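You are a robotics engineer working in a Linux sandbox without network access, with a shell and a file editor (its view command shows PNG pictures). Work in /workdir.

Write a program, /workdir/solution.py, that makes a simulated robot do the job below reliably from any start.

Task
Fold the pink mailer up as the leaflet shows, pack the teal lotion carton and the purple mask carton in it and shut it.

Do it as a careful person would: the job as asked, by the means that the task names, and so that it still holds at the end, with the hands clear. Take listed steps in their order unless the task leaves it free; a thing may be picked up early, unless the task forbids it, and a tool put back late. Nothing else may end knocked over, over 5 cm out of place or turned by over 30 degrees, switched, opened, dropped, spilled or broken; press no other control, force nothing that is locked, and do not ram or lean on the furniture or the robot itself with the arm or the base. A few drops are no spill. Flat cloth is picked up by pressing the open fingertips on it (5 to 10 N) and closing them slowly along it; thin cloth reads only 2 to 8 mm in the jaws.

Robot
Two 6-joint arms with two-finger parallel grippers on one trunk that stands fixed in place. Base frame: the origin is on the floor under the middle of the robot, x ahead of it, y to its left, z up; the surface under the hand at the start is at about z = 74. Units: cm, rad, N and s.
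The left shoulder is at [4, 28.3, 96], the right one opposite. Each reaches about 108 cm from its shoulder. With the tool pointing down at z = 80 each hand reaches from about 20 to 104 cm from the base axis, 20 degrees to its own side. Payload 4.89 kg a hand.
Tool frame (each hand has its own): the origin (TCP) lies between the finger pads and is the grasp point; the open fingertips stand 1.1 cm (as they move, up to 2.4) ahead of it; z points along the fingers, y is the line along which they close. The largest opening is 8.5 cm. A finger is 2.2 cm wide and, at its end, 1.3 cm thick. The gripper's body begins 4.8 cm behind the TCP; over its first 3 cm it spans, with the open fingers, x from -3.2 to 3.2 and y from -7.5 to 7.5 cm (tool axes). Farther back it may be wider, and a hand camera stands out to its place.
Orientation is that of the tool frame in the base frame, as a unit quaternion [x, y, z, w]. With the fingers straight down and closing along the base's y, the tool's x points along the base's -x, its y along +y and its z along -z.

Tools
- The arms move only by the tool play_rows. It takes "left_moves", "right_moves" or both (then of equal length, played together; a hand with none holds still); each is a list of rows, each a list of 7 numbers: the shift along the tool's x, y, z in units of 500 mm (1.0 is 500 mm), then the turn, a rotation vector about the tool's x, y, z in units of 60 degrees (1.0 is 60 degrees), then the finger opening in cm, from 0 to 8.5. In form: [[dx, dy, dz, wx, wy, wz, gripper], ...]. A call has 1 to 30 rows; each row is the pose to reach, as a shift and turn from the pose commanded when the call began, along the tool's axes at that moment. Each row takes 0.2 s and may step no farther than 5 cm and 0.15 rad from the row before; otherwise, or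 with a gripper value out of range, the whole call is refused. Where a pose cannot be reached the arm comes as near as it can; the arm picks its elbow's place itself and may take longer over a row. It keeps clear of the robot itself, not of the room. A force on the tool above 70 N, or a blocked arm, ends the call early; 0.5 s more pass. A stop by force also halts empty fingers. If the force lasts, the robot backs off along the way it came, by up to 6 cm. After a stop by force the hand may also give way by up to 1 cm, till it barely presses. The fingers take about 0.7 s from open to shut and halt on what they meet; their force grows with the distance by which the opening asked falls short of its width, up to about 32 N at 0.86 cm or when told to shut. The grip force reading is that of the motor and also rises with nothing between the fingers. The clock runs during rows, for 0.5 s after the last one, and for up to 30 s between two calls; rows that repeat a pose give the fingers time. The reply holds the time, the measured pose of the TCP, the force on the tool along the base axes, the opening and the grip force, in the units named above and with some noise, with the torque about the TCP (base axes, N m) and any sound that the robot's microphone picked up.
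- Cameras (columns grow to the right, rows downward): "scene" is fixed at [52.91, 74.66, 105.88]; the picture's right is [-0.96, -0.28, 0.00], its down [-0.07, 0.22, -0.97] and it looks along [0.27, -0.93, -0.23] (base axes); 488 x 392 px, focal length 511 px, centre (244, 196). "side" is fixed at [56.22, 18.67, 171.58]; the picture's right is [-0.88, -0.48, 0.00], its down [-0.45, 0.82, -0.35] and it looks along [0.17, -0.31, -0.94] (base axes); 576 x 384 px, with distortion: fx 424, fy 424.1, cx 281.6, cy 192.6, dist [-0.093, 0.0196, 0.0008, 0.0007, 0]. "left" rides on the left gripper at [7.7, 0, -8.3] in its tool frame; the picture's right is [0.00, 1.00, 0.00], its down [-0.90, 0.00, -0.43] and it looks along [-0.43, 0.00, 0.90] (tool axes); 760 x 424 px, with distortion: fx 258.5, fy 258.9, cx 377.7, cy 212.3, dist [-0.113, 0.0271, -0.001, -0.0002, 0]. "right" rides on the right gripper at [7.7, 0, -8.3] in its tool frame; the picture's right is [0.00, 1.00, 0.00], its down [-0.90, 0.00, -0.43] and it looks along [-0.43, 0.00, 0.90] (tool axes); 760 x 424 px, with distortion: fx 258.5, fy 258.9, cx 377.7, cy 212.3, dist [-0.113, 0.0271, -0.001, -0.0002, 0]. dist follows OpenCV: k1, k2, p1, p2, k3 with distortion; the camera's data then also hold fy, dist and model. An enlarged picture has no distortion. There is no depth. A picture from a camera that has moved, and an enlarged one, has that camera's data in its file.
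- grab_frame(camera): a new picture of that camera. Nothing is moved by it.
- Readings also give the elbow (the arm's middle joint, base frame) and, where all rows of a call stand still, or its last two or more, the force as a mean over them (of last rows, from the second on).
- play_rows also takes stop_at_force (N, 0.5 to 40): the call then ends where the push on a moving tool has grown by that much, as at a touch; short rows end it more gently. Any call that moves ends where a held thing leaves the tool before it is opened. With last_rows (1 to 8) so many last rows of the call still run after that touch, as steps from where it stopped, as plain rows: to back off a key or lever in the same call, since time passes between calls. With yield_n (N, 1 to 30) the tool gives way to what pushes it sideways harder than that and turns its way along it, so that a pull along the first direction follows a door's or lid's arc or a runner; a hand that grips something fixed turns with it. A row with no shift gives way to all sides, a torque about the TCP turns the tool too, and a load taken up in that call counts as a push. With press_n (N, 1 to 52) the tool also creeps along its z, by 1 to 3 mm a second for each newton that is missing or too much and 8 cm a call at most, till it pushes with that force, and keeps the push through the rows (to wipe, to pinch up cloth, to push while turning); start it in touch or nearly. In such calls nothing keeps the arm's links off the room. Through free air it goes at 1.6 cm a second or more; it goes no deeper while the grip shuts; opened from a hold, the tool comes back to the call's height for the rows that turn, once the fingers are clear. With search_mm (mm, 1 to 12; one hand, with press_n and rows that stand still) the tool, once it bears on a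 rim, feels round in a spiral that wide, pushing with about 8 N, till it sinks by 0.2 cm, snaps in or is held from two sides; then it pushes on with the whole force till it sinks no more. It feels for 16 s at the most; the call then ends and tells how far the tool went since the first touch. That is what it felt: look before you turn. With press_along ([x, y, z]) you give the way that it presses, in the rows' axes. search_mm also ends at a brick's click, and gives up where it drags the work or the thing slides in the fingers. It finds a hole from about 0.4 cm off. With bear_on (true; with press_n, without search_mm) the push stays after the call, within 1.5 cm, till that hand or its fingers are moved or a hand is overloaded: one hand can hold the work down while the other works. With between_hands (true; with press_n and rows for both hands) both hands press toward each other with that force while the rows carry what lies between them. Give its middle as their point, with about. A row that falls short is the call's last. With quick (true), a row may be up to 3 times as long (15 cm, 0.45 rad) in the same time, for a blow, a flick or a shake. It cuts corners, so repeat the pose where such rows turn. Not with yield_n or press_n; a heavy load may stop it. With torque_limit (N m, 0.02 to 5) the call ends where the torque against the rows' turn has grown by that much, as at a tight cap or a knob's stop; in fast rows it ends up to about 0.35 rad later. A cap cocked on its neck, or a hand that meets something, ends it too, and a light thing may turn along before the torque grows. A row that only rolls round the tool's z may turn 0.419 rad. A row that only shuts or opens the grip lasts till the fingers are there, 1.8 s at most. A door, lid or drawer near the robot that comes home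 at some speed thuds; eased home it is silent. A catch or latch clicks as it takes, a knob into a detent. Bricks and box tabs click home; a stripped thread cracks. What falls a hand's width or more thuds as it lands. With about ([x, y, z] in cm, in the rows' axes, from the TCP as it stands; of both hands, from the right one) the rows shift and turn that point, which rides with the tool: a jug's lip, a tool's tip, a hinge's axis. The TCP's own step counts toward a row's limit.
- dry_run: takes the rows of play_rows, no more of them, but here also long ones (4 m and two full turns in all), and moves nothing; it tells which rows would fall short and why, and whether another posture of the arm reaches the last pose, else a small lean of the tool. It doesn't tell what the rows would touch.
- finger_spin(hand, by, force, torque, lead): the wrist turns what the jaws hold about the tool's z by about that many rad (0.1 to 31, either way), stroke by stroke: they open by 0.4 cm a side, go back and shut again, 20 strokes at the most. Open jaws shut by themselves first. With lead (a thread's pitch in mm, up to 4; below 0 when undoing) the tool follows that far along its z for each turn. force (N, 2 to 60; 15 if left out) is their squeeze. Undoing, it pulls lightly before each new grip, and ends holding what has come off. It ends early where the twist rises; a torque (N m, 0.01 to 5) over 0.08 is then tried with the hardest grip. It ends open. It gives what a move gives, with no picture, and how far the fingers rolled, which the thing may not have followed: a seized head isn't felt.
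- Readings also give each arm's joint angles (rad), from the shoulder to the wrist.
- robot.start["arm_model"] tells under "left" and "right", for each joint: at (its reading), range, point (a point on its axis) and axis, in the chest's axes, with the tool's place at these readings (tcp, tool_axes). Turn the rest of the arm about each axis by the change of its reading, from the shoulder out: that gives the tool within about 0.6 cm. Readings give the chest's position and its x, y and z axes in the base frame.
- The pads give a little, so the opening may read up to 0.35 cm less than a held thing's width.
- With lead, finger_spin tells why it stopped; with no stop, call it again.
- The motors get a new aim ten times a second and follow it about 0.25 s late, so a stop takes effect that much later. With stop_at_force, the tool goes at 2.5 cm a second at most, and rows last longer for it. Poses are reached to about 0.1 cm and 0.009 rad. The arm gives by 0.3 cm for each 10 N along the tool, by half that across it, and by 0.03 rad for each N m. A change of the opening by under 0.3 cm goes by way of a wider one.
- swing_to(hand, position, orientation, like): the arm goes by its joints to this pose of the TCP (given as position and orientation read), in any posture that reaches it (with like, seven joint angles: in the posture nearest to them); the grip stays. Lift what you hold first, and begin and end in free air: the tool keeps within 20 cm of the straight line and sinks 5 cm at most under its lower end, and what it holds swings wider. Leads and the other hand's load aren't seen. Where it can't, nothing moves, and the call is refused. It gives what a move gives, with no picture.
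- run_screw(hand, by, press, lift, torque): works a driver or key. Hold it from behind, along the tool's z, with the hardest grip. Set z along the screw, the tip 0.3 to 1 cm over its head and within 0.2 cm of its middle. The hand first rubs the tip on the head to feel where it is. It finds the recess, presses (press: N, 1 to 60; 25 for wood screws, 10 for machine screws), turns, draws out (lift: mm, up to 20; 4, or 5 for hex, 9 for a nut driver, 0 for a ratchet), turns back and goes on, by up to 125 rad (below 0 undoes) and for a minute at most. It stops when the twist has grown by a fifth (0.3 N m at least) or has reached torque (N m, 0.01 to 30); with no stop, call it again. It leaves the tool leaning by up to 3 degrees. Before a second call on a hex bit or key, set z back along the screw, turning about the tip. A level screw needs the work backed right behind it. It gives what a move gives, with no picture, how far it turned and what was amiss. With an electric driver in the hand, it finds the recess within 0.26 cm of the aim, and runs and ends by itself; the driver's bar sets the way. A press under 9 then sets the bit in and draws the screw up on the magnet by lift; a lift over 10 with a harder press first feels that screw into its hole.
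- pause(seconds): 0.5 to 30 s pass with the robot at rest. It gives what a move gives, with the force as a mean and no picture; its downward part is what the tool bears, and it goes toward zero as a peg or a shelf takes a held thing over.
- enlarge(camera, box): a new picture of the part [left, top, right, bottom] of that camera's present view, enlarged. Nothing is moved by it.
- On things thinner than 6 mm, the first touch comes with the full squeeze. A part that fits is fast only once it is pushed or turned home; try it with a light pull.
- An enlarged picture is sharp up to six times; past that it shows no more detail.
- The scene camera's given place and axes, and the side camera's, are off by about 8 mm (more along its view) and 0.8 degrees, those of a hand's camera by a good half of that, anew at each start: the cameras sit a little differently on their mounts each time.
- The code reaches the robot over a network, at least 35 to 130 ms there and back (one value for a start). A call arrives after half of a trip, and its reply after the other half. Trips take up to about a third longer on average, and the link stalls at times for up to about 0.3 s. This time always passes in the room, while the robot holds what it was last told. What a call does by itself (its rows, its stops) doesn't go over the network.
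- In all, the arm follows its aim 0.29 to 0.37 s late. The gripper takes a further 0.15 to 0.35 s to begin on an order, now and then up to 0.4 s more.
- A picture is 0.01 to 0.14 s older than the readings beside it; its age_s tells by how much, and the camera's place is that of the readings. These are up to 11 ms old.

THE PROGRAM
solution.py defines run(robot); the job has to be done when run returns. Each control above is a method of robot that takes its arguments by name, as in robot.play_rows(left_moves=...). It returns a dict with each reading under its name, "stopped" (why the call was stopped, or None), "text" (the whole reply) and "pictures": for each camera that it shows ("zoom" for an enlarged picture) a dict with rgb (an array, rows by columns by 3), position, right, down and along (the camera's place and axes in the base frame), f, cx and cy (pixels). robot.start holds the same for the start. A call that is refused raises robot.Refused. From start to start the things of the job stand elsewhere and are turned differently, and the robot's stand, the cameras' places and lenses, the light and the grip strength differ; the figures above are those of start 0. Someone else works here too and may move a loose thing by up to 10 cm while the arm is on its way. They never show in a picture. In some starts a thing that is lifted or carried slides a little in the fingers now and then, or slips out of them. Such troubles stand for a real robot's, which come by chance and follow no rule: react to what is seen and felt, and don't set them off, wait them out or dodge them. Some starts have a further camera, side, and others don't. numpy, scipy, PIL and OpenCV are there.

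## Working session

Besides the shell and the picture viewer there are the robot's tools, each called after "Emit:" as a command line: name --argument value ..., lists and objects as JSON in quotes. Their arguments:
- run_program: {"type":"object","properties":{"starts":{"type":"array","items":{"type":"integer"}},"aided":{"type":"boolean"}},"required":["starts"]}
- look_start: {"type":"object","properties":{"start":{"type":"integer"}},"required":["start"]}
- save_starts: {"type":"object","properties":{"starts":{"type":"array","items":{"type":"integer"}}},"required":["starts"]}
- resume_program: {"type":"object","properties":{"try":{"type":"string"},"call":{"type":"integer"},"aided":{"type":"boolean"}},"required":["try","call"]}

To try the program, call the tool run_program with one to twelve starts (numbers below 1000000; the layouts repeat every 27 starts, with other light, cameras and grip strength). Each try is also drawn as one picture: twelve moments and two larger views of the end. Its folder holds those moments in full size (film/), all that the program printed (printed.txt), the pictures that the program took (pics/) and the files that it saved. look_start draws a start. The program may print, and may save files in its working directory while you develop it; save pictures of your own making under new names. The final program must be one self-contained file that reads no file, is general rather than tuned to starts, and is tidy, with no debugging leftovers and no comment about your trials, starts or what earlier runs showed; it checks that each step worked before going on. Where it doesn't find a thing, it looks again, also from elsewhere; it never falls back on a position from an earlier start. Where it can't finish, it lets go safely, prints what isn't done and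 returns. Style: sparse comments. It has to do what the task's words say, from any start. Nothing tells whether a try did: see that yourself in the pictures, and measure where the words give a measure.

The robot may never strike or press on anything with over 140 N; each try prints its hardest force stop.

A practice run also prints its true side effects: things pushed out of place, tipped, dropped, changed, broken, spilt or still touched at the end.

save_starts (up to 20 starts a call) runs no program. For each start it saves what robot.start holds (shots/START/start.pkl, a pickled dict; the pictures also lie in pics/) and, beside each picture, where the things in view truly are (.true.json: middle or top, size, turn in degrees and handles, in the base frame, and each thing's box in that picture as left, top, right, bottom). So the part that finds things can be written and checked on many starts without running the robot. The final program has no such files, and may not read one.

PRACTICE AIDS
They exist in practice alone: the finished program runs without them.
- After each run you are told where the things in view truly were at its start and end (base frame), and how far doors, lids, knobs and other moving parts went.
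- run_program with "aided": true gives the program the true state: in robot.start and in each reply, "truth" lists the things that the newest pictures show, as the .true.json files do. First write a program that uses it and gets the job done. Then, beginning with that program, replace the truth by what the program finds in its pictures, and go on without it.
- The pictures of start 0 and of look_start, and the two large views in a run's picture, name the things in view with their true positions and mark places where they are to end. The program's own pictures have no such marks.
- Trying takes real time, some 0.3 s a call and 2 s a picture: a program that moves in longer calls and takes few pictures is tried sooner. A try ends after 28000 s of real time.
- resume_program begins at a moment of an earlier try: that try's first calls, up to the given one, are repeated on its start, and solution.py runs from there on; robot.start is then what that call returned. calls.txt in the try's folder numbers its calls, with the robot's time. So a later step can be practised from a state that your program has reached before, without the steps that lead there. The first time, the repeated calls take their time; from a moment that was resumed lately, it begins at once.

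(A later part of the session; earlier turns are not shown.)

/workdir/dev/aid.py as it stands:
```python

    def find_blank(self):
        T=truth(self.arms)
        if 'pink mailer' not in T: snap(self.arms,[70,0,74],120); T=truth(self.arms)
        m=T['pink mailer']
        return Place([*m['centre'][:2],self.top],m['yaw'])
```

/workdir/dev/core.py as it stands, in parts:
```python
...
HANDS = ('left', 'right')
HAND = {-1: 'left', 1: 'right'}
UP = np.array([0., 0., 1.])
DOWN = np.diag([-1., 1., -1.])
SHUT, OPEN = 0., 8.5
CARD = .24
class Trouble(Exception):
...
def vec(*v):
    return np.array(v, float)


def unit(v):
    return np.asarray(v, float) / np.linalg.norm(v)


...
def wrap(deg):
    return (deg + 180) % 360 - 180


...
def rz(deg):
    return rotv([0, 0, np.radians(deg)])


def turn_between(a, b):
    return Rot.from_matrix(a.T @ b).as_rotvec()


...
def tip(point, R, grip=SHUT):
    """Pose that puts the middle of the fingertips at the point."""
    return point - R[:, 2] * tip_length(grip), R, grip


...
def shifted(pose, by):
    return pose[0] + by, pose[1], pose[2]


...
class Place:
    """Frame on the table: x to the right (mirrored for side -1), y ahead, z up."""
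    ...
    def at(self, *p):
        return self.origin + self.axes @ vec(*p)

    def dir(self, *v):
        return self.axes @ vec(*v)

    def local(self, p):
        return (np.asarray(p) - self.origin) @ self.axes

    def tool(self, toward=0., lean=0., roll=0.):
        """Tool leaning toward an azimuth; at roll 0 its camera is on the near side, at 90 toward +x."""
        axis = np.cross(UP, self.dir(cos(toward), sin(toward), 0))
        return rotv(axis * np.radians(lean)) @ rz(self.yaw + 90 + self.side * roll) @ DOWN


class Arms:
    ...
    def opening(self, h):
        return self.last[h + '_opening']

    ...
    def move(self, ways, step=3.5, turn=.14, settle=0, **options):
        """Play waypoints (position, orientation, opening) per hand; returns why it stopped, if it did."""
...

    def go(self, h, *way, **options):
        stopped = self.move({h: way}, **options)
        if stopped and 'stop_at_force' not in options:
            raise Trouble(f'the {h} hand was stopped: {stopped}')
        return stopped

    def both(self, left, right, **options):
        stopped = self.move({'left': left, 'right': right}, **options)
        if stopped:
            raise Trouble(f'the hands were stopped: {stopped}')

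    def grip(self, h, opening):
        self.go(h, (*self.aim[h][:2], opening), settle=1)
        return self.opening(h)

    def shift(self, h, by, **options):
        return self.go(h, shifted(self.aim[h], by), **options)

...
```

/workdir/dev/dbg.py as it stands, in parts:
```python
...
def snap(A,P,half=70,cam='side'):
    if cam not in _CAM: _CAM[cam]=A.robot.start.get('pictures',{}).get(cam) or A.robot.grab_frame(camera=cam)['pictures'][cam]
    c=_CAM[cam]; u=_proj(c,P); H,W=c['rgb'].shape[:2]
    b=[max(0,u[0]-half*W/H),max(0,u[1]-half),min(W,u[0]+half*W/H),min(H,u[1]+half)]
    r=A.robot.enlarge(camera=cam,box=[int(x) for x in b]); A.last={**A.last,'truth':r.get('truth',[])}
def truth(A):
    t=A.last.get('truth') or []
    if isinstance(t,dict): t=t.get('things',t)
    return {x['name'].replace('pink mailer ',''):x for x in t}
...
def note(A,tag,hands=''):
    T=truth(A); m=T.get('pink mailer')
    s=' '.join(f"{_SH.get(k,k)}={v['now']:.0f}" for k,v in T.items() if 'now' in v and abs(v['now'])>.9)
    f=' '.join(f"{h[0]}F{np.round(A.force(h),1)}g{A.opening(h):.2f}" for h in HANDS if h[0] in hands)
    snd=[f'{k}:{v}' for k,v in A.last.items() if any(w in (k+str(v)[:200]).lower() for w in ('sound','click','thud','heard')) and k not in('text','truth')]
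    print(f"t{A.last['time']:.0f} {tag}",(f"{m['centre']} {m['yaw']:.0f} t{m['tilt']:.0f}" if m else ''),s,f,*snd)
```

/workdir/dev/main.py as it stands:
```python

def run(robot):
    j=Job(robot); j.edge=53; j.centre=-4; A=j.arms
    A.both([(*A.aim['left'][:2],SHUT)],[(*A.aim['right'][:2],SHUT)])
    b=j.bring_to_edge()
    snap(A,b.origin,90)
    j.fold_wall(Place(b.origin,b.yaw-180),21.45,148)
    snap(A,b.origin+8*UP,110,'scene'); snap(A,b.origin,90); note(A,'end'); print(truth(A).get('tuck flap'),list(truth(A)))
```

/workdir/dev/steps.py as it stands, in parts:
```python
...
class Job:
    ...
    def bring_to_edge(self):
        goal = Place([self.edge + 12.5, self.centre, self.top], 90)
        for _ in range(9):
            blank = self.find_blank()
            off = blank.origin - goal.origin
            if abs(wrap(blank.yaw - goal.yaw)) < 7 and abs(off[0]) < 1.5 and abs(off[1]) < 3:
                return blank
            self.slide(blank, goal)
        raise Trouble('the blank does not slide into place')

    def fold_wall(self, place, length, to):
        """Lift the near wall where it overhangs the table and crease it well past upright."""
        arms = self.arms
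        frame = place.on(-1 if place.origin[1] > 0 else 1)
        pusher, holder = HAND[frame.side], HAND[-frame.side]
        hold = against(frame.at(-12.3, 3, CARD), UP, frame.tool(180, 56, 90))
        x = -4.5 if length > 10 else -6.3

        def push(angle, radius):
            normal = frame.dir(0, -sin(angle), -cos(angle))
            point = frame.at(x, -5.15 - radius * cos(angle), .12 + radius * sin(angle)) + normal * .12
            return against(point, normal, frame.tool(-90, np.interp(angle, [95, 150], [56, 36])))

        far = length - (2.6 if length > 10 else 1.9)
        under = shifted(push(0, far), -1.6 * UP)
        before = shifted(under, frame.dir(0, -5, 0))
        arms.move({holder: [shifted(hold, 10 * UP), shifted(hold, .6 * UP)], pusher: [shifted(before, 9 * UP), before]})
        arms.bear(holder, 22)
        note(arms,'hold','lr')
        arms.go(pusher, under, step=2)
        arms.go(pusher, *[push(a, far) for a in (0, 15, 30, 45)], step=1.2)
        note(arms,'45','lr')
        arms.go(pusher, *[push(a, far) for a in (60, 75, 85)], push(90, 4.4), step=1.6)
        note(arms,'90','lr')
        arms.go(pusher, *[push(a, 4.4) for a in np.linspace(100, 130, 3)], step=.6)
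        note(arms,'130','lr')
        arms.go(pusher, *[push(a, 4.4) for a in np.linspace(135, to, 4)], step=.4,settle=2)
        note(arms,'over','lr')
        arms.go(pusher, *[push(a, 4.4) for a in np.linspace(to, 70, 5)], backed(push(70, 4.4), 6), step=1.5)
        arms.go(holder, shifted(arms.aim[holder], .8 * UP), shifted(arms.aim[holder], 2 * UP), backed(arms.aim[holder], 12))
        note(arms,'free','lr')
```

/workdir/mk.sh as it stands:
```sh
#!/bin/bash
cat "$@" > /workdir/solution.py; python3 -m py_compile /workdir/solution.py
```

View /workdir/runs/013_start5/film.png

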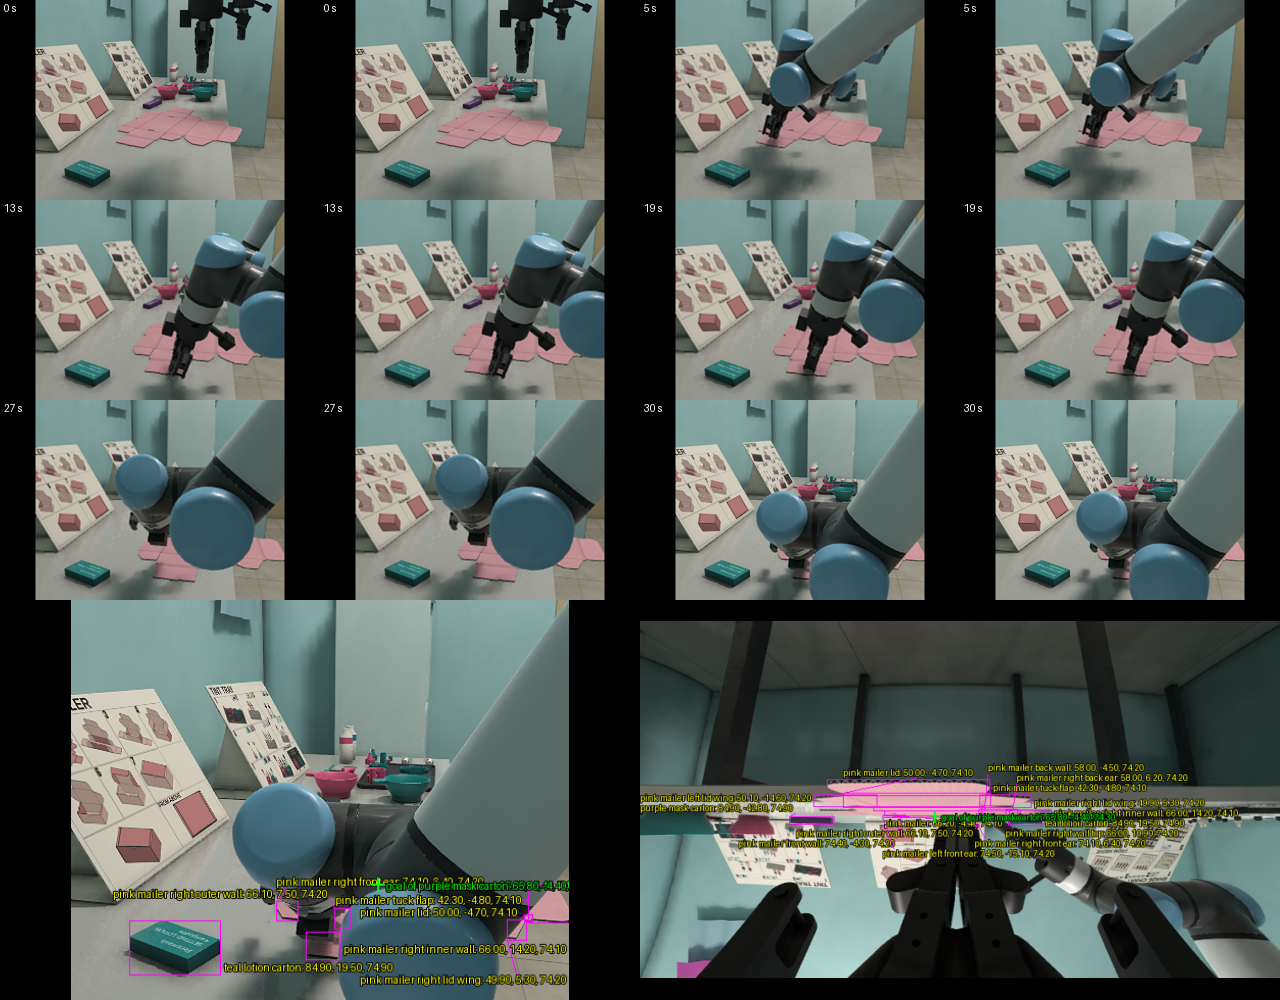

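```bash
cd /workdir; cat > dev/p1.py <<'E'

def dry(A,h,pose):
    p0,R0,_=A.aim[h]; p,R,g=pose
    r=A.robot.dry_run(**{h+'_moves':[[*map(float,(p-p0)@R0/50),*map(float,turn_between(R0,R)/np.radians(60)),0.]]})
    return r
def run(robot):
    A=Arms(robot); print({k:v for k,v in A.last.items() if 'position' in k or 'force' in k})
    A.both([(vec(60,35,100),DOWN,0)],[(vec(60,-30,100),DOWN,0)])
    F=Place([0,0,74])
    print(dry(A,'right',tip(vec(37,0,73),F.tool(-90,56)))['text'][:700])
    print(dry(A,'right',tip(vec(57,0,73),F.tool(-90,56)))['text'][:700])
    good=dry(A,'right',tip(vec(57,0,73),F.tool(-90,56)))['text']
    for az,le in ((-90,56),(-90,45),(-65,56),(-45,56),(-90,88)):
        for y in (-10,0,10):
            o=''
            for x in (35,40,45,50,55):
                t=dry(A,'right',tip(vec(x,y,73 if le<80 else 90),F.tool(az,le)))['text']
                o+='.' if t[:60]==good[:60] and len(t)<len(good)+15 else 'X'
            print(az,le,y,o)
E
./mk.sh dev/core.py dev/dbg.py dev/p1.py
```

```text
(no output)
```

Emit:
resume_program --try "runs/013_start5" --call 11 --aided true

```text
start 5: the program ran to its end; ended at 37 s after 79 calls; force stops 0; side effects: none; picture: runs/014_start5/film.png
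truly, at the start (base frame, cm): pink mailer middle [76.1, -19.8, 74.1], turned 76.0 degrees; teal lotion carton middle [84.9, 19.5, 74.9], turned -20.0 degrees; pink mailer inside top [75.7, -19.7, 74.3], turned 76.0 degrees; purple mask carton middle [84.9, -42.8, 74.9], turned -107.0 degrees; pink mailer right lid wing middle [62.6, -6.3, 74.1], turned to 0.0 degrees (shut 90.0, open 0.0); pink mailer right back ear middle [70.8, -7.5, 74.1], turned to 0.0 degrees (shut 90.0, open 0.0); pink mailer right inner wall middle [80.5, -1.8, 74.1], turned to -0.0 degrees (shut 90.0, open 0.0); pink mailer right wall top middle [79.7, -5.0, 74.1], turned to -0.0 degrees (shut 90.0, open 0.0); pink mailer left lid wing middle [58.0, -25.6, 74.1], turned to 0.0 degrees (shut 90.0, open 0.0); pink mailer tuck flap middle [52.9, -14.2, 74.1], turned to -0.0 degrees (shut 90.0, open 0.0); pink mailer lid middle [60.3, -16.0, 74.1], turned to -0.0 degrees (shut 90.0, open 0.0); pink mailer right outer wall middle [78.9, -8.3, 74.1], turned to -0.0 degrees (shut 90.0, open 0.0); pink mailer left back ear middle [65.7, -28.4, 74.1], turned to 0.0 degrees (shut 90.0, open 0.0); pink mailer back wall middle [68.1, -17.9, 74.1], turned to -0.0 degrees (shut 90.0, open 0.0); pink mailer left inner wall middle [71.7, -37.9, 74.1], turned to -0.0 degrees (shut 90.0, open 0.0); pink mailer left wall top middle [72.5, -34.7, 74.1], turned to -0.0 degrees (shut 90.0, open 0.0)
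truly, at the end (base frame, cm): pink mailer middle [66.4, -4.6, 74.2], turned 91.0 degrees; teal lotion carton middle [84.9, 19.5, 74.9], turned -20.0 degrees; pink mailer inside top [66.0, -4.6, 74.3], turned 91.0 degrees; purple mask carton middle [84.9, -42.8, 74.9], turned -107.0 degrees; pink mailer left inner wall middle [66.7, -23.1, 74.2], turned to 0.1 degrees (shut 90.0, open 0.0); clamp bar middle [73.0, 39.8, 75.4], turned 0.0 degrees; pink mailer left wall top middle [66.6, -19.8, 74.2], turned to -0.1 degrees (shut 90.0, open 0.0); clamp bar middle [73.0, 44.0, 75.4], turned 0.0 degrees; pink mailer left back ear middle [58.5, -15.4, 74.2], turned to 0.1 degrees (shut 90.0, open 0.0); bar rest middle [73.0, 44.0, 74.5], turned 0.0 degrees; pink mailer left outer wall middle [66.6, -16.4, 74.2], turned to 0.0 degrees (shut 90.0, open 0.0); clamp bar middle [73.0, 48.2, 75.4], turned 0.0 degrees; pink mailer left lid wing middle [50.3, -14.7, 74.2], turned to 0.1 degrees (shut 90.0, open 0.0); pink mailer left front ear middle [74.6, -15.2, 74.2], turned to 0.1 degrees (shut 90.0, open 0.0); pink mailer right inner wall middle [66.0, 14.0, 74.1], turned to 0.1 degrees (shut 90.0, open 0.0); pink mailer right wall top middle [66.1, 10.7, 74.2], turned to -0.1 degrees (shut 90.0, open 0.0)
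truly, parts that move: pink mailer right lid wing turns from 90 (shut) to 0 (open) degrees: 0 at the start, 0 to 0.2 on the way, 0.2 at the end; pink mailer right back ear turns from 90 (shut) to 0 (open) degrees: 0 at the start, 0 to 0 on the way, 0 at the end; pink mailer right inner wall turns from 90 (shut) to 0 (open) degrees: -0 at the start, -0 to 0.3 on the way, 0.1 at the end; pink mailer right wall top turns from 90 (shut) to 0 (open) degrees: -0 at the start, -0.3 to -0 on the way, -0.1 at the end; pink mailer left lid wing turns from 90 (shut) to 0 (open) degrees: 0 at the start, 0 to 0.1 on the way, 0.1 at the end; pink mailer tuck flap turns from 90 (shut) to 0 (open) degrees: -0 at the start, -0 to -0 on the way, -0 at the end; pink mailer lid turns from 90 (shut) to 0 (open) degrees: -0 at the start, -0 to -0 on the way, -0 at the end; pink mailer right outer wall turns from 90 (shut) to 0 (open) degrees: -0 at the start, -0.2 to -0 on the way, 0 at the end
{'left_position': [68.82, 9.94, 82.59], 'left_ft_force': [0.0, -0.8, 0.0], 'left_grasp_force': 28.7, 'right_position': [34.91, -0.45, 79.4], 'right_ft_force': [-0.2, 0.5, -0.2], 'right_grasp_force': 28.6, 'chest position': [-0.01, -0.02, 96.0]}
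right hand would fall short: row 1 (row 1: the arm would meet the robot's body; short by 5.1 cm and 0.122 rad; no clear posture reaches the last pose from here; it does with the tool turned by [-0.105, 0.192, -0.157] rad about the base axes)
every row is in reach
-90 56 -10 XXX..
-90 56 0 XXX..
-90 56 10 XXX..
-90 45 -10 XXX..
-90 45 0 .....
-90 45 10 .....
-65 56 -10 XXX..
-65 56 0 XXX..
-65 56 10 XXX..
-45 56 -10 XXX..
-45 56 0 XX...
-45 56 10 XX...
-90 88 -10 XXX..
-90 88 0 XXX..
-90 88 10 XXX..
```

```bash
cd /workdir; python3 - <<'E'
s=open('dev/steps.py').read()
s=s.replace("goal = Place([self.edge + 12.5, self.centre, self.top], 90)","goal = Place([max(self.edge + 12.5, 69), self.centre, self.top], 90)")
s=s.replace("np.interp(angle, [95, 150], [56, 36])","np.interp(angle, [30, 80, 95, 150], [45, 56, 56, 36])")
s=s.replace("""        arms.move({holder: [shifted(hold, 10 * UP), shifted(hold, .6 * UP)], pusher: [shifted(before, 9 * UP), before]})
""","""        arms.run({holder: [shifted(hold, 10 * UP), shifted(hold, .6 * UP)], pusher: [shifted(before, 12 * UP), before]}, settle=1)
""")
s=s.replace("frame.dir(0, -5, 0)","frame.dir(0, -4, 0)")
open('dev/steps.py','w').write(s)
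s=open('dev/core.py').read()
s=s.replace("""    def go(self, h, *way, **options):
        stopped = self.move({h: way}, **options)
        if stopped and 'stop_at_force' not in options:
            raise Trouble(f'the {h} hand was stopped: {stopped}')
        return stopped

    def both(self, left, right, **options):
        stopped = self.move({'left': left, 'right': right}, **options)
        if stopped:
            raise Trouble(f'the hands were stopped: {stopped}')
""","""    def run(self, ways, **options):
        stopped = self.move(ways, **options)
        if stopped:
            raise Trouble(f'a move was stopped: {stopped}')

    def go(self, h, *way, **options):
        self.run({h: way}, **options)

    def both(self, left, right, **options):
        self.run({'left': left, 'right': right}, **options)

    def touch(self, h, *way, newtons=3, step=.35):
        return bool(self.move({h: way}, step=step, stop_at_force=newtons))
""")
open('dev/core.py','w').write(s)
E
./mk.sh dev/core.py dev/dbg.py dev/steps.py dev/aid.py dev/main.py
```

```text
(no output)
```

Emit:
run_program --starts '[5]' --aided true

```text
start 5: the program crashed; ended at 28 s after 11 calls; force stops 0; side effects: care box right side is still touched; picture: runs/015_start5/film.png
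truly, at the start (base frame, cm): pink mailer middle [76.1, -19.8, 74.1], turned 76.0 degrees; teal lotion carton middle [84.9, 19.5, 74.9], turned -20.0 degrees; pink mailer inside top [75.7, -19.7, 74.3], turned 76.0 degrees; purple mask carton middle [84.9, -42.8, 74.9], turned -107.0 degrees; pink mailer right lid wing middle [62.6, -6.3, 74.1], turned to 0.0 degrees (shut 90.0, open 0.0); pink mailer right back ear middle [70.8, -7.5, 74.1], turned to 0.0 degrees (shut 90.0, open 0.0); pink mailer right inner wall middle [80.5, -1.8, 74.1], turned to -0.0 degrees (shut 90.0, open 0.0); pink mailer right wall top middle [79.7, -5.0, 74.1], turned to -0.0 degrees (shut 90.0, open 0.0); pink mailer left lid wing middle [58.0, -25.6, 74.1], turned to 0.0 degrees (shut 90.0, open 0.0); pink mailer tuck flap middle [52.9, -14.2, 74.1], turned to -0.0 degrees (shut 90.0, open 0.0); pink mailer lid middle [60.3, -16.0, 74.1], turned to -0.0 degrees (shut 90.0, open 0.0); pink mailer right outer wall middle [78.9, -8.3, 74.1], turned to -0.0 degrees (shut 90.0, open 0.0); pink mailer left back ear middle [65.7, -28.4, 74.1], turned to 0.0 degrees (shut 90.0, open 0.0); pink mailer back wall middle [68.1, -17.9, 74.1], turned to -0.0 degrees (shut 90.0, open 0.0); pink mailer left inner wall middle [71.7, -37.9, 74.1], turned to -0.0 degrees (shut 90.0, open 0.0); pink mailer left wall top middle [72.5, -34.7, 74.1], turned to -0.0 degrees (shut 90.0, open 0.0)
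truly, at the end (base frame, cm): pink mailer middle [69.7, -4.6, 74.2], turned 91.0 degrees; teal lotion carton middle [84.9, 19.5, 74.9], turned -20.0 degrees; pink mailer inside top [69.3, -4.6, 74.3], turned 91.0 degrees; purple mask carton middle [84.9, -42.8, 74.9], turned -107.0 degrees; pink mailer right wall top middle [69.5, 10.7, 74.1], turned to 0.3 degrees (shut 90.0, open 0.0); pink mailer right outer wall middle [69.6, 7.3, 74.1], turned to -0.0 degrees (shut 90.0, open 0.0); pink mailer right inner wall middle [69.5, 14.0, 74.2], turned to 0.1 degrees (shut 90.0, open 0.0); pink mailer right front ear middle [77.6, 6.2, 74.2], turned to 0.0 degrees (shut 90.0, open 0.0); pink mailer tuck flap middle [45.8, -4.9, 74.1], turned to -0.0 degrees (shut 90.0, open 0.0); pink mailer right back ear middle [61.5, 6.0, 74.2], turned to 0.1 degrees (shut 90.0, open 0.0); pink mailer lid middle [53.5, -4.8, 74.2], turned to -0.0 degrees (shut 90.0, open 0.0); pink mailer right lid wing middle [53.3, 5.1, 74.2], turned to 0.2 degrees (shut 90.0, open 0.0); pink mailer front wall middle [77.9, -4.5, 74.2], turned to 0.1 degrees (shut 90.0, open 0.0); pink mailer back wall middle [61.5, -4.7, 74.2], turned to 0.0 degrees (shut 90.0, open 0.0); pink mailer left lid wing middle [53.6, -14.7, 74.2], turned to 0.1 degrees (shut 90.0, open 0.0); pink mailer left front ear middle [77.9, -15.3, 74.2], turned to 0.1 degrees (shut 90.0, open 0.0)
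truly, parts that move: pink mailer right lid wing turns from 90 (shut) to 0 (open) degrees: 0 at the start, 0 to 0.2 on the way, 0.2 at the end; pink mailer right back ear turns from 90 (shut) to 0 (open) degrees: 0 at the start, 0 to 0.1 on the way, 0.1 at the end; pink mailer right inner wall turns from 90 (shut) to 0 (open) degrees: -0 at the start, -0 to 0.2 on the way, 0.1 at the end; pink mailer right wall top turns from 90 (shut) to 0 (open) degrees: -0 at the start, -0.2 to 0.3 on the way, 0.3 at the end; pink mailer left lid wing turns from 90 (shut) to 0 (open) degrees: 0 at the start, 0 to 0.1 on the way, 0.1 at the end; pink mailer tuck flap turns from 90 (shut) to 0 (open) degrees: -0 at the start, -0 to -0 on the way, -0 at the end; pink mailer lid turns from 90 (shut) to 0 (open) degrees: -0 at the start, -0 to -0 on the way, -0 at the end; pink mailer right outer wall turns from 90 (shut) to 0 (open) degrees: -0 at the start, -0.1 to -0 on the way, -0 at the end
t7 pressed [76.2, -19.8, 74.2] 76 t0  lF[-0.8  1.4  3.2]g0.00 rF[-1.7 -0.7  3.4]g0.02
t13 slid 14 [array([ 0.37, -0.28, -0.05]), array([ 0.28,  0.22, -0.07])] [71.4, -6.8, 74.2] 90 t0  lF[  5.9 -10.   24.1]g0.00 rF[0.9 0.9 1. ]g0.02
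t19 pressed [71.3, -6.4, 74.2] 90 t0  lF[0.3 0.4 7.8]g0.00 rF[-0.7 -0.3  3. ]g0.02
t21 slid 0 [array([-0.27,  0.26, -0.13]), array([ 0.39,  0.2 , -0.05])] [69.8, -4.7, 74.2] 91 t0  lF[ 4.2 -3.1 14.5]g0.00 rF[ 2.5 -2.6  7.1]g0.02
Traceback (most recent call last):
  File "solution.py", line 318, in run
    j.fold_wall(Place(b.origin,b.yaw-180),21.45,148)
    ~~~~~~~~~~~^^^^^^^^^^^^^^^^^^^^^^^^^^^^^^^^^^^^^
  File "solution.py", line 291, in fold_wall
    arms.run({holder: [shifted(hold, 10 * UP), shifted(hold, .6 * UP)], pusher: [shifted(before, 12 * UP), before]}, settle=1)
    ~~~~~~~~^^^^^^^^^^^^^^^^^^^^^^^^^^^^^^^^^^^^^^^^^^^^^^^^^^^^^^^^^^^^^^^^^^^^^^^^^^^^^^^^^^^^^^^^^^^^^^^^^^^^^^^^^^^^^^^^^^
  File "solution.py", line 165, in run
    raise Trouble(f'a move was stopped: {stopped}')
<run_path>.Trouble: a move was stopped: out of reach
```

```bash
cd /workdir; cat > dev/p1.py <<'E'

def dry(A,h,*poses):
    p0,R0,_=A.aim[h]
    r=A.robot.dry_run(**{h+'_moves':[[*map(float,(p-p0)@R0/50),*map(float,turn_between(R0,R)/np.radians(60)),0.] for p,R,g in poses]})
    return r['text']
def run(robot):
    A=Arms(robot); print({k:v for k,v in A.last.items() if 'reach' in k or 'angles' in k or 'right_pos' in k})
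    F=Place([0,0,74])
    A.both([shifted(A.aim['left'],10*UP),(vec(60,35,100),DOWN,0)],[shifted(A.aim['right'],vec(0,0,8)),(vec(58,-15,95),DOWN,0)])
    for az,le in ((-90,56),(-90,45),(-90,35),(-60,45),(-30,45),(-120,45)):
        for y in (-15,-8,0,8,15):
            o=''
            for x in (38,41,44,47,50,53):
                R=F.tool(az,le); t=dry(A,'right',tip(vec(x,y,84),R),tip(vec(x,y,71.5),R))
                o+='.' if 'every row' in t else 'B' if 'body' in t else 'X'
                if o[-1]=='X': u=t
            print(az,le,y,o,end=' | ')
        print()
E
./mk.sh dev/core.py dev/dbg.py dev/p1.py
```

```text
(no output)
```

Emit:
resume_program --try "runs/015_start5" --call 11

```text
start 5: the program ran to its end; ended at 46 s after 181 calls; force stops 0; side effects: none; picture: runs/016_start5/film.png
truly, at the start (base frame, cm): pink mailer middle [76.1, -19.8, 74.1], turned 76.0 degrees; teal lotion carton middle [84.9, 19.5, 74.9], turned -20.0 degrees; pink mailer inside top [75.7, -19.7, 74.3], turned 76.0 degrees; purple mask carton middle [84.9, -42.8, 74.9], turned -107.0 degrees; pink mailer right lid wing middle [62.6, -6.3, 74.1], turned to 0.0 degrees (shut 90.0, open 0.0); pink mailer right back ear middle [70.8, -7.5, 74.1], turned to 0.0 degrees (shut 90.0, open 0.0); pink mailer right inner wall middle [80.5, -1.8, 74.1], turned to -0.0 degrees (shut 90.0, open 0.0); pink mailer right wall top middle [79.7, -5.0, 74.1], turned to -0.0 degrees (shut 90.0, open 0.0); pink mailer left lid wing middle [58.0, -25.6, 74.1], turned to 0.0 degrees (shut 90.0, open 0.0); pink mailer tuck flap middle [52.9, -14.2, 74.1], turned to -0.0 degrees (shut 90.0, open 0.0); pink mailer lid middle [60.3, -16.0, 74.1], turned to -0.0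 degrees (shut 90.0, open 0.0); pink mailer right outer wall middle [78.9, -8.3, 74.1], turned to -0.0 degrees (shut 90.0, open 0.0); pink mailer left back ear middle [65.7, -28.4, 74.1], turned to 0.0 degrees (shut 90.0, open 0.0); pink mailer back wall middle [68.1, -17.9, 74.1], turned to -0.0 degrees (shut 90.0, open 0.0); pink mailer left inner wall middle [71.7, -37.9, 74.1], turned to -0.0 degrees (shut 90.0, open 0.0); pink mailer left wall top middle [72.5, -34.7, 74.1], turned to -0.0 degrees (shut 90.0, open 0.0)
truly, at the end (base frame, cm): pink mailer middle [69.7, -4.7, 74.2], turned 90.0 degrees; teal lotion carton middle [84.9, 19.5, 74.9], turned -20.0 degrees; pink mailer inside top [69.3, -4.7, 74.3], turned 90.0 degrees; purple mask carton middle [84.9, -42.8, 74.9], turned -107.0 degrees; pink mailer left back ear middle [61.6, -15.4, 74.2], turned to 0.1 degrees (shut 90.0, open 0.0); pink mailer left lid wing middle [53.4, -14.6, 74.2], turned to 0.2 degrees (shut 90.0, open 0.0); pink mailer back wall middle [61.4, -4.7, 74.2], turned to -0.0 degrees (shut 90.0, open 0.0); pink mailer lid middle [53.4, -4.7, 74.2], turned to 0.0 degrees (shut 90.0, open 0.0); pink mailer left outer wall middle [69.7, -16.6, 74.2], turned to 0.0 degrees (shut 90.0, open 0.0); pink mailer left wall top middle [69.7, -19.9, 74.2], turned to -0.1 degrees (shut 90.0, open 0.0); pink mailer left inner wall middle [69.7, -23.2, 74.2], turned to 0.1 degrees (shut 90.0, open 0.0); pink mailer tuck flap middle [45.7, -4.7, 74.2], turned to -0.0 degrees (shut 90.0, open 0.0); clamp bar middle [73.0, 39.8, 75.4], turned 0.0 degrees; pink mailer left front ear middle [77.7, -15.4, 74.2], turned to 0.2 degrees (shut 90.0, open 0.0); clamp bar middle [73.0, 44.0, 75.4], turned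 0.0 degrees; pink mailer right lid wing middle [53.4, 5.2, 74.2], turned to 0.1 degrees (shut 90.0, open 0.0)
truly, parts that move: pink mailer right lid wing turns from 90 (shut) to 0 (open) degrees: 0 at the start, 0 to 0.2 on the way, 0.1 at the end; pink mailer right back ear turns from 90 (shut) to 0 (open) degrees: 0 at the start, 0 to 0.1 on the way, 0.1 at the end; pink mailer right inner wall turns from 90 (shut) to 0 (open) degrees: -0 at the start, -0 to 0.2 on the way, 0.1 at the end; pink mailer right wall top turns from 90 (shut) to 0 (open) degrees: -0 at the start, -0.2 to -0 on the way, 0 at the end; pink mailer left lid wing turns from 90 (shut) to 0 (open) degrees: 0 at the start, 0 to 0.2 on the way, 0.2 at the end; pink mailer tuck flap turns from 90 (shut) to 0 (open) degrees: -0 at the start, -0 to -0 on the way, -0 at the end; pink mailer lid turns from 90 (shut) to 0 (open) degrees: -0 at the start, -0 to -0 on the way, 0 at the end; pink mailer right outer wall turns from 90 (shut) to 0 (open) degrees: -0 at the start, -0.2 to -0 on the way, -0 at the end
{'left_joint angles': [-0.021, 0.902, 0.0, 1.627, 2.508, 0.597, 1.559], 'right_position': [39.74, -0.56, 74.94], 'right_joint angles': [0.878, 0.794, 0.0, 2.255, 3.623, 2.133, 0.691], 'right hand out of reach, approached as far as the arm can': "row 19 (row 19: the arm would meet the robot's body; short by 1.6 cm and 0.0 rad)"}
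-90 56 -15 BBBBB. | -90 56 -8 BBBB.. | -90 56 0 BBBB.. | -90 56 8 BBBB.. | -90 56 15 BBBB.. | 
-90 45 -15 BBBB.. | -90 45 -8 BBB... | -90 45 0 BBB... | -90 45 8 BBB... | -90 45 15 .B.... | 
-90 35 -15 ...... | -90 35 -8 ...... | -90 35 0 ...... | -90 35 8 ...... | -90 35 15 ...... | 
-60 45 -15 BBB... | -60 45 -8 BBB... | -60 45 0 BBB... | -60 45 8 BB.... | -60 45 15 BB.... | 
-30 45 -15 BB.... | -30 45 -8 B..... | -30 45 0 B..... | -30 45 8 ...... | -30 45 15 ...... | 
-120 45 -15 ...... | -120 45 -8 ...... | -120 45 0 ...... | -120 45 8 ...... | -120 45 15 X..... |
```

```bash
cd /workdir; python3 - <<'E'
s=open('dev/steps.py').read()
s=s.replace("np.interp(angle, [30, 80, 95, 150], [45, 56, 56, 36])","np.interp(angle, [35, 80, 95, 150], [35, low, low, 35])")
s=s.replace("        x = -4.5 if length > 10 else -6.3\n","        x, low, overlap = (-4.5, 56, 2.4) if length > 10 else (-6.3, 35, 1.8)\n")
s=s.replace("far = length - (2.6 if length > 10 else 1.9)","far = length - overlap")
s=s.replace("under = shifted(push(0, far), -1.6 * UP)","under = shifted(push(0, far), -(1.45 * overlap + 1) * UP)")
s=s.replace("frame.dir(0, -4, 0)","frame.dir(0, -3.5, 0)").replace("shifted(before, 12 * UP)","shifted(before, 14 * UP)")
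s=s.replace("shifted(hold, .6 * UP)","shifted(hold, 1 * UP)")
open('dev/steps.py','w').write(s)
s=open('dev/main.py').read()
s=s.replace("    A.both([(*A.aim['left'][:2],SHUT)],[(*A.aim['right'][:2],SHUT)])\n","    if A.opening('left')>8: A.both([(*A.aim['left'][:2],SHUT)],[(*A.aim['right'][:2],SHUT)])\n")
open('dev/main.py','w').write(s)
E
./mk.sh dev/core.py dev/dbg.py dev/steps.py dev/aid.py dev/main.py
```

```text
(no output)
```

Emit:
resume_program --try "runs/015_start5" --call 9 --aided true

```text
start 5: the program ran to its end; ended at 50 s after 14 calls; force stops 0; side effects: none; picture: runs/017_start5/film.png
truly, at the start (base frame, cm): pink mailer middle [76.1, -19.8, 74.1], turned 76.0 degrees; teal lotion carton middle [84.9, 19.5, 74.9], turned -20.0 degrees; pink mailer inside top [75.7, -19.7, 74.3], turned 76.0 degrees; purple mask carton middle [84.9, -42.8, 74.9], turned -107.0 degrees; pink mailer right lid wing middle [62.6, -6.3, 74.1], turned to 0.0 degrees (shut 90.0, open 0.0); pink mailer right back ear middle [70.8, -7.5, 74.1], turned to 0.0 degrees (shut 90.0, open 0.0); pink mailer right inner wall middle [80.5, -1.8, 74.1], turned to -0.0 degrees (shut 90.0, open 0.0); pink mailer right wall top middle [79.7, -5.0, 74.1], turned to -0.0 degrees (shut 90.0, open 0.0); pink mailer left lid wing middle [58.0, -25.6, 74.1], turned to 0.0 degrees (shut 90.0, open 0.0); pink mailer tuck flap middle [52.9, -14.2, 74.1], turned to -0.0 degrees (shut 90.0, open 0.0); pink mailer lid middle [60.3, -16.0, 74.1], turned to -0.0 degrees (shut 90.0, open 0.0); pink mailer right outer wall middle [78.9, -8.3, 74.1], turned to -0.0 degrees (shut 90.0, open 0.0); pink mailer left back ear middle [65.7, -28.4, 74.1], turned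 to 0.0 degrees (shut 90.0, open 0.0); pink mailer back wall middle [68.1, -17.9, 74.1], turned to -0.0 degrees (shut 90.0, open 0.0); pink mailer left inner wall middle [71.7, -37.9, 74.1], turned to -0.0 degrees (shut 90.0, open 0.0); pink mailer left wall top middle [72.5, -34.7, 74.1], turned to -0.0 degrees (shut 90.0, open 0.0)
truly, at the end (base frame, cm): pink mailer middle [70.1, -4.7, 74.2], turned 92.0 degrees; teal lotion carton middle [84.9, 19.5, 74.9], turned -20.0 degrees; pink mailer inside top [69.7, -4.7, 74.3], turned 92.0 degrees; purple mask carton middle [84.9, -42.8, 74.9], turned -107.0 degrees; pink mailer right lid wing middle [61.1, 4.9, 84.7], turned to 0.1 degrees (shut 90.0, open 0.0); pink mailer lid middle [61.5, -5.0, 84.7], turned to 0.6 degrees (shut 90.0, open 0.0); pink mailer right inner wall middle [69.5, 13.9, 74.2], turned to 0.1 degrees (shut 90.0, open 0.0); pink mailer tuck flap middle [59.1, -5.1, 92.0], turned to 1.2 degrees (shut 90.0, open 0.0); pink mailer back wall middle [64.0, -4.9, 77.1], turned to 71.1 degrees (shut 90.0, open 0.0); pink mailer right back ear middle [63.6, 5.8, 76.9], turned to -0.8 degrees (shut 90.0, open 0.0); pink mailer right wall top middle [69.6, 10.6, 74.2], turned to 1.0 degrees (shut 90.0, open 0.0); pink mailer right outer wall middle [69.7, 7.2, 74.1], turned to -0.0 degrees (shut 90.0, open 0.0); pink mailer left lid wing middle [61.8, -14.9, 84.7], turned to 0.1 degrees (shut 90.0, open 0.0); pink mailer right front ear middle [77.8, 6.3, 74.2], turned to 0.5 degrees (shut 90.0, open 0.0); pink mailer left back ear middle [64.4, -15.7, 76.9], turned to -0.8 degrees (shut 90.0, open 0.0); clamp bar middle [73.0, 39.8, 75.4], turned 0.0 degrees
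truly, parts that move: pink mailer right lid wing turns from 90 (shut) to 0 (open) degrees: 0 at the start, 0 to 0.2 on the way, 0.1 at the end; pink mailer right back ear turns from 90 (shut) to 0 (open) degrees: 0 at the start, -7.8 to 0.1 on the way, -0.8 at the end; pink mailer right inner wall turns from 90 (shut) to 0 (open) degrees: -0 at the start, -0 to 0.2 on the way, 0.1 at the end; pink mailer right wall top turns from 90 (shut) to 0 (open) degrees: -0 at the start, -0.2 to 1 on the way, 1 at the end; pink mailer left lid wing turns from 90 (shut) to 0 (open) degrees: 0 at the start, 0 to 0.2 on the way, 0.1 at the end; pink mailer tuck flap turns from 90 (shut) to 0 (open) degrees: -0 at the start, -1.4 to 4.1 on the way, 1.2 at the end; pink mailer lid turns from 90 (shut) to 0 (open) degrees: -0 at the start, -0.6 to 11.6 on the way, 0.6 at the end; pink mailer right outer wall turns from 90 (shut) to 0 (open) degrees: -0 at the start, -0.2 to 0.1 on the way, -0 at the end
t30 hold [69.7, -4.7, 74.2] 90 t0 T=-1 lF[-3.8  0.1 15.4]g0.00 rF[ 0.   0.2 -0.1]g0.00
t36 45 [69.8, -4.7, 74.2] 91 t0 rt=1 T=4 L=12 B=37 lF[-3.8  0.2 22. ]g0.00 rF[-1.8  0.7 -0.5]g0.00
t40 90 [69.8, -4.7, 74.2] 91 t0 rt=1 B=91 T=1 lF[-3.4 -0.8 22.6]g0.00 rF[-2.5  0.   1. ]g0.00
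t43 130 [69.9, -4.7, 74.2] 91 t0 rt=1 B=129 T=1 lF[-2.8 -0.2 22.3]g0.00 rF[-1.3 -0.2  0.8]g0.00
t45 over [70.2, -4.8, 74.2] 92 t0 rt=1 B=141 rbe=-8 T=1 lbe=-8 lF[-0.2 -0.9 21.1]g0.00 rF[-6.8 -0.6  7. ]g0.00
t50 free [70.1, -4.7, 74.2] 92 t0 T=1 B=71 rt=1 lF[ 0.  -0.1 -0.2]g0.00 rF[ 0.7 -0.1  0.2]g0.00
t50 end [70.1, -4.7, 74.2] 92 t0 T=1 B=71 rt=1 
{'name': 'pink mailer tuck flap', 'centre': [59.1, -5.1, 92.0], 'handles': [[58.5, -5.1, 93.8]], 'moves': 'turns', 'axis': [-0.04, 1.0, 0.0], 'pivot': [59.9, -5.1, 89.4], 'now': 1.2, 'shut_open': [90.0, 0.0]} ['pink mailer', 'teal lotion carton', 'inside', 'purple mask carton', 'right lid wing', 'lid', 'right inner wall', 'tuck flap', 'back wall', 'right back ear', 'right wall top', 'right outer wall', 'left lid wing', 'right front ear', 'left back ear', 'clamp bar']
```

```bash
cd /workdir; python3 - <<'E'
s=open('dev/steps.py').read()
s=s.replace("frame.at(-12.3, 3, CARD)","frame.at(-13.4, 2.3, CARD)")
s=s.replace("""        arms.go(pusher, *[push(a, far) for a in (0, 15, 30, 45)], step=1.2)
        note(arms,'45','lr')
        arms.go(pusher, *[push(a, far) for a in (60, 75, 85)], push(90, 4.4), step=1.6)
        note(arms,'90','lr')
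        arms.go(pusher, *[push(a, 4.4) for a in np.linspace(100, 130, 3)], step=.6)
        note(arms,'130','lr')
        arms.go(pusher, *[push(a, 4.4) for a in np.linspace(135, to, 4)], step=.4,settle=2)
        note(arms,'over','lr')
""","""        arms.go(pusher, *[push(a, far) for a in (0, 15, 30, 45, 60, 75, 85)], *[push(a, 4.4) for a in range(90, 140, 8)], step=1.4)
        note(arms,'138','lr')
        for a in (150,158,to):
            arms.go(pusher, push(a, 4.4), step=.3,settle=2)
            note(arms,f'over {a}','lr')
""")
s+='''
    def turn_round(self, blank, flap):
        """Carry the blank by its upright tuck flap until the front wall overhangs the table."""
        arms = self.arms
        hand = 'left' if self.centre > 0 else 'right'
        goal = Place([self.edge + 8.2, self.centre, self.top], -90)
        turn = (goal.yaw - blank.yaw) % 360 if hand == 'left' else -((blank.yaw - goal.yaw) % 360)
        R = rz(wrap(blank.yaw - 90) - np.sign(turn) * 90) @ DOWN
        arms.go(hand, shifted(arms.aim[hand], 12 * UP), tip(flap + 6 * UP, R, OPEN), tip(flap - 3.2 * UP, R, OPEN), settle=1)
        if not .02 < arms.grip(hand, SHUT) < .6: print('grip?', arms.opening(hand))
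        note(arms,'pinched','lr')
        held = blank.local(arms.aim[hand][0])
        way = [(Place(goal.origin, blank.yaw + turn * t).at(*held) + 1.2 * UP, rz(turn * t) @ R, SHUT) for t in np.linspace(0, 1, 13)]
        arms.go(hand, shifted(arms.aim[hand], 1.2 * UP), *way, shifted(way[-1], -1.2 * UP), step=1.6, turn=.1, settle=1)
        note(arms,'turned','lr')
        arms.grip(hand, OPEN)
        arms.shift(hand, 7 * UP)
        self.stand_by()

    def stand_by(self, *hands):
        ways = {}
        for side in (-1, 1):
            frame = Place([self.edge + 8.2, self.centre, self.top], -90, side)
            if HAND[side] in (hands or HANDS):
                ways[HAND[side]] = [tip(frame.at(25, -8, 22), frame.tool(-20, 25, 0))]
        self.arms.run(ways)
'''
open('dev/steps.py','w').write(s)
E
cat > dev/main.py <<'E'

def run(robot):
    j=Job(robot); j.edge=53; j.centre=-4; A=j.arms
    if A.opening('left')>8: A.both([(*A.aim['left'][:2],SHUT)],[(*A.aim['right'][:2],SHUT)])
    b=j.bring_to_edge()
    snap(A,b.origin,90)
    j.fold_wall(Place(b.origin,b.yaw-180),21.45,165)
    snap(A,b.origin,90); t=truth(A)['tuck flap']; p=vec(*t['pivot']); 
    j.turn_round(j.find_blank(),p+5.4*unit(vec(*t['centre'])-p))
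    b=j.find_blank(); snap(A,b.origin,70); note(A,'placed')
    j.fold_wall(b,6.05,165)
    j.stand_by()
    snap(A,b.origin+8*UP,110,'scene'); snap(A,b.origin,70); note(A,'end')
E
./mk.sh dev/core.py dev/dbg.py dev/steps.py dev/aid.py dev/main.py
```

```text
(no output)
```

Emit:
resume_program --try "runs/015_start5" --call 9 --aided true

```text
start 5: the program crashed; ended at 90 s after 25 calls; force stops 1, the hardest at 86 N; side effects: care box left side is still touched; picture: runs/018_start5/film.png
truly, at the start (base frame, cm): pink mailer middle [76.1, -19.8, 74.1], turned 76.0 degrees; teal lotion carton middle [84.9, 19.5, 74.9], turned -20.0 degrees; pink mailer inside top [75.7, -19.7, 74.3], turned 76.0 degrees; purple mask carton middle [84.9, -42.8, 74.9], turned -107.0 degrees; pink mailer right lid wing middle [62.6, -6.3, 74.1], turned to 0.0 degrees (shut 90.0, open 0.0); pink mailer right back ear middle [70.8, -7.5, 74.1], turned to 0.0 degrees (shut 90.0, open 0.0); pink mailer right inner wall middle [80.5, -1.8, 74.1], turned to -0.0 degrees (shut 90.0, open 0.0); pink mailer right wall top middle [79.7, -5.0, 74.1], turned to -0.0 degrees (shut 90.0, open 0.0); pink mailer left lid wing middle [58.0, -25.6, 74.1], turned to 0.0 degrees (shut 90.0, open 0.0); pink mailer tuck flap middle [52.9, -14.2, 74.1], turned to -0.0 degrees (shut 90.0, open 0.0); pink mailer lid middle [60.3, -16.0, 74.1], turned to -0.0 degrees (shut 90.0, open 0.0); pink mailer right outer wall middle [78.9, -8.3, 74.1], turned to -0.0 degrees (shut 90.0, open 0.0); pink mailer left back ear middle [65.7, -28.4, 74.1], turned to 0.0 degrees (shut 90.0, open 0.0); pink mailer back wall middle [68.1, -17.9, 74.1], turned to -0.0 degrees (shut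 90.0, open 0.0); pink mailer left inner wall middle [71.7, -37.9, 74.1], turned to -0.0 degrees (shut 90.0, open 0.0); pink mailer left wall top middle [72.5, -34.7, 74.1], turned to -0.0 degrees (shut 90.0, open 0.0)
truly, at the end (base frame, cm): pink mailer middle [63.7, -4.1, 74.2], turned -90.0 degrees; teal lotion carton middle [84.9, 19.5, 74.9], turned -20.0 degrees; pink mailer inside top [64.1, -4.1, 74.3], turned -90.0 degrees; purple mask carton middle [84.9, -42.8, 74.9], turned -107.0 degrees; pink mailer left wall top middle [63.8, 11.2, 74.2], turned to 1.1 degrees (shut 90.0, open 0.0); pink mailer left inner wall middle [63.8, 14.5, 74.2], turned to 0.1 degrees (shut 90.0, open 0.0); pink mailer left outer wall middle [63.8, 7.8, 74.1], turned to -0.0 degrees (shut 90.0, open 0.0); pink mailer left back ear middle [69.6, 6.6, 77.0], turned to -8.0 degrees (shut 90.0, open 0.0); pink mailer left front ear middle [55.7, 6.7, 74.2], turned to 0.2 degrees (shut 90.0, open 0.0); pink mailer front wall middle [55.5, -4.0, 74.2], turned to 0.1 degrees (shut 90.0, open 0.0); pink mailer left lid wing middle [70.4, 5.8, 85.2], turned to 0.1 degrees (shut 90.0, open 0.0); pink mailer back wall middle [69.3, -4.1, 77.2], turned to 81.8 degrees (shut 90.0, open 0.0); pink mailer right front ear middle [55.6, -14.8, 74.2], turned to 0.1 degrees (shut 90.0, open 0.0); pink mailer lid middle [70.3, -4.1, 85.1], turned to 1.4 degrees (shut 90.0, open 0.0); pink mailer right outer wall middle [63.7, -16.0, 74.2], turned to 0.0 degrees (shut 90.0, open 0.0); pink mailer tuck flap middle [71.2, -4.1, 92.8], turned to 1.5 degrees (shut 90.0, open 0.0)
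truly, parts that move: pink mailer right lid wing turns from 90 (shut) to 0 (open) degrees: 0 at the start, 0 to 0.1 on the way, 0.1 at the end; pink mailer right back ear turns from 90 (shut) to 0 (open) degrees: 0 at the start, -23.6 to 0.1 on the way, -8 at the end; pink mailer right inner wall turns from 90 (shut) to 0 (open) degrees: -0 at the start, -0 to 0.2 on the way, 0.1 at the end; pink mailer right wall top turns from 90 (shut) to 0 (open) degrees: -0 at the start, -0.1 to 1.3 on the way, 1.2 at the end; pink mailer left lid wing turns from 90 (shut) to 0 (open) degrees: 0 at the start, 0 to 0.2 on the way, 0.1 at the end; pink mailer tuck flap turns from 90 (shut) to 0 (open) degrees: -0 at the start, -1.4 to 6.2 on the way, 1.5 at the end; pink mailer lid turns from 90 (shut) to 0 (open) degrees: -0 at the start, -0.7 to 7.7 on the way, 1.4 at the end; pink mailer right outer wall turns from 90 (shut) to 0 (open) degrees: -0 at the start, -0.1 to -0 on the way, 0 at the end
t30 hold [69.7, -4.7, 74.2] 90 t0 rt=1 T=-1 lF[-3.2  0.  15.3]g0.00 rF[ 0.   0.2 -0.1]g0.00
t42 138 [70.0, -4.7, 74.2] 91 t0 rt=1 B=136 rbe=-2 T=1 lbe=-1 lF[-1.6  0.2 20.7]g0.00 rF[-3.7  0.7  2.4]g0.00
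t44 over 150 [70.2, -4.8, 74.2] 92 t0 rt=1 B=142 rbe=-10 T=1 lbe=-10 lF[ 0.4  0.1 20.4]g0.00 rF[-8.  -1.3  8.4]g0.00
t45 over 158 [70.2, -4.8, 74.1] 92 t0 rt=1 B=145 rbe=-18 T=1 lbe=-18 lF[ 1.2 -0.2 21.5]g0.00 rF[-9.  -1.8 12.4]g0.00
t47 over 165 [70.2, -4.8, 74.1] 92 t0 rt=1 B=147 rbe=-24 lbe=-24 T=1 lF[ 1.7 -0.6 21.9]g0.00 rF[-11.3  -3.1  17.2]g0.00
t52 free [70.2, -4.8, 74.2] 92 t0 B=81 rbe=-8 T=1 rt=1 lbe=-8 lF[ 0.  -0.3 -1.4]g0.00 rF[-0.2  0.  -0.8]g0.00
t61 pinched [69.6, -4.8, 74.1] 92 t0 T=6 L=2 rt=1 B=82 rbe=-8 lbe=-8 lF[ 0.2 -0.   0.1]g0.00 rF[ 0.2 -0.2  0.3]g0.26
t74 turned [63.7, -4.1, 74.1] -90 t0 T=2 L=1 lbe=-8 B=87 rbe=-8 lF[-0.3 -0.4 -0.5]g0.00 rF[ 0.5 -0.8  5.6]g0.26
t81 placed [63.7, -4.1, 74.1] -90 t0 rt=1 lbe=-8 rbe=-8 
t87 hold [63.7, -4.1, 74.2] -90 t0 lt=1 lbe=-8 B=82 L=1 T=2 lF[-4.8  0.8 19.4]g0.00 rF[-0.2  0.1  0.2]g0.02
Traceback (most recent call last):
  File "solution.py", line 345, in run
    j.fold_wall(b,6.05,165)
    ~~~~~~~~~~~^^^^^^^^^^^^
  File "solution.py", line 295, in fold_wall
    arms.go(pusher, *[push(a, far) for a in (0, 15, 30, 45, 60, 75, 85)], *[push(a, 4.4) for a in range(90, 140, 8)], step=1.4)
    ~~~~~~~^^^^^^^^^^^^^^^^^^^^^^^^^^^^^^^^^^^^^^^^^^^^^^^^^^^^^^^^^^^^^^^^^^^^^^^^^^^^^^^^^^^^^^^^^^^^^^^^^^^^^^^^^^^^^^^^^^^^
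  File "solution.py", line 168, in go
    self.run({h: way}, **options)
    ~~~~~~~~^^^^^^^^^^^^^^^^^^^^^
  File "solution.py", line 165, in run
    raise Trouble(f'a move was stopped: {stopped}')
<run_path>.Trouble: a move was stopped: stopped in row 5 (right hand): the force on the tool passed its limit at 86 N (the readings are from after the stop); the commanded pose is now the measured one
```

```bash
cd /workdir; python3 - <<'E'
s=open('dev/steps.py').read()
s=s.replace("""        note(arms,'turned','lr')
""","""        note(arms,'turned','lr')
        for _ in range(3):
            off = goal.origin - self.find_blank().origin
            if abs(off[0]) < .6:
                break
            arms.go(hand, shifted(arms.aim[hand], .6 * UP), shifted(arms.aim[hand], off + .6 * UP), shifted(arms.aim[hand], off), step=.6, settle=1)
            note(arms,'moved','lr')
""")
s=s.replace("self.edge + 8.2","self.edge + 7.6")
open('dev/steps.py','w').write(s)
E
cat > dev/main.py <<'E'

def run(robot):
    j=Job(robot); j.edge=53; j.centre=-4; A=j.arms
    b=j.find_blank()
    snap(A,b.origin,90); t=truth(A)['tuck flap']; p=vec(*t['pivot']); 
    j.turn_round(j.find_blank(),p+5.4*unit(vec(*t['centre'])-p))
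    b=j.find_blank(); snap(A,b.origin,70); note(A,'placed')
    j.fold_wall(b,6.05,165)
    j.stand_by()
    snap(A,b.origin+8*UP,110,'scene'); snap(A,b.origin,70); note(A,'end')
E
./mk.sh dev/core.py dev/dbg.py dev/steps.py dev/aid.py dev/main.py; cat runs/018_start5/calls.txt | tail -18 | tr '\n' ';'
```

```text
17 43.7 s play_rows;18 45.2 s play_rows;19 46.7 s play_rows;20 49.8 s play_rows;21 51.7 s play_rows;22 51.8 s enlarge;23 58.1 s play_rows;24 60.8 s play_rows;25 67.5 s play_rows;26 73.7 s play_rows;27 76.0 s play_rows;28 77.2 s play_rows;29 80.7 s play_rows;30 80.7 s enlarge;31 85.3 s play_rows;32 87.3 s play_rows;33 88.4 s play_rows;34 89.9 s play_rows;
```

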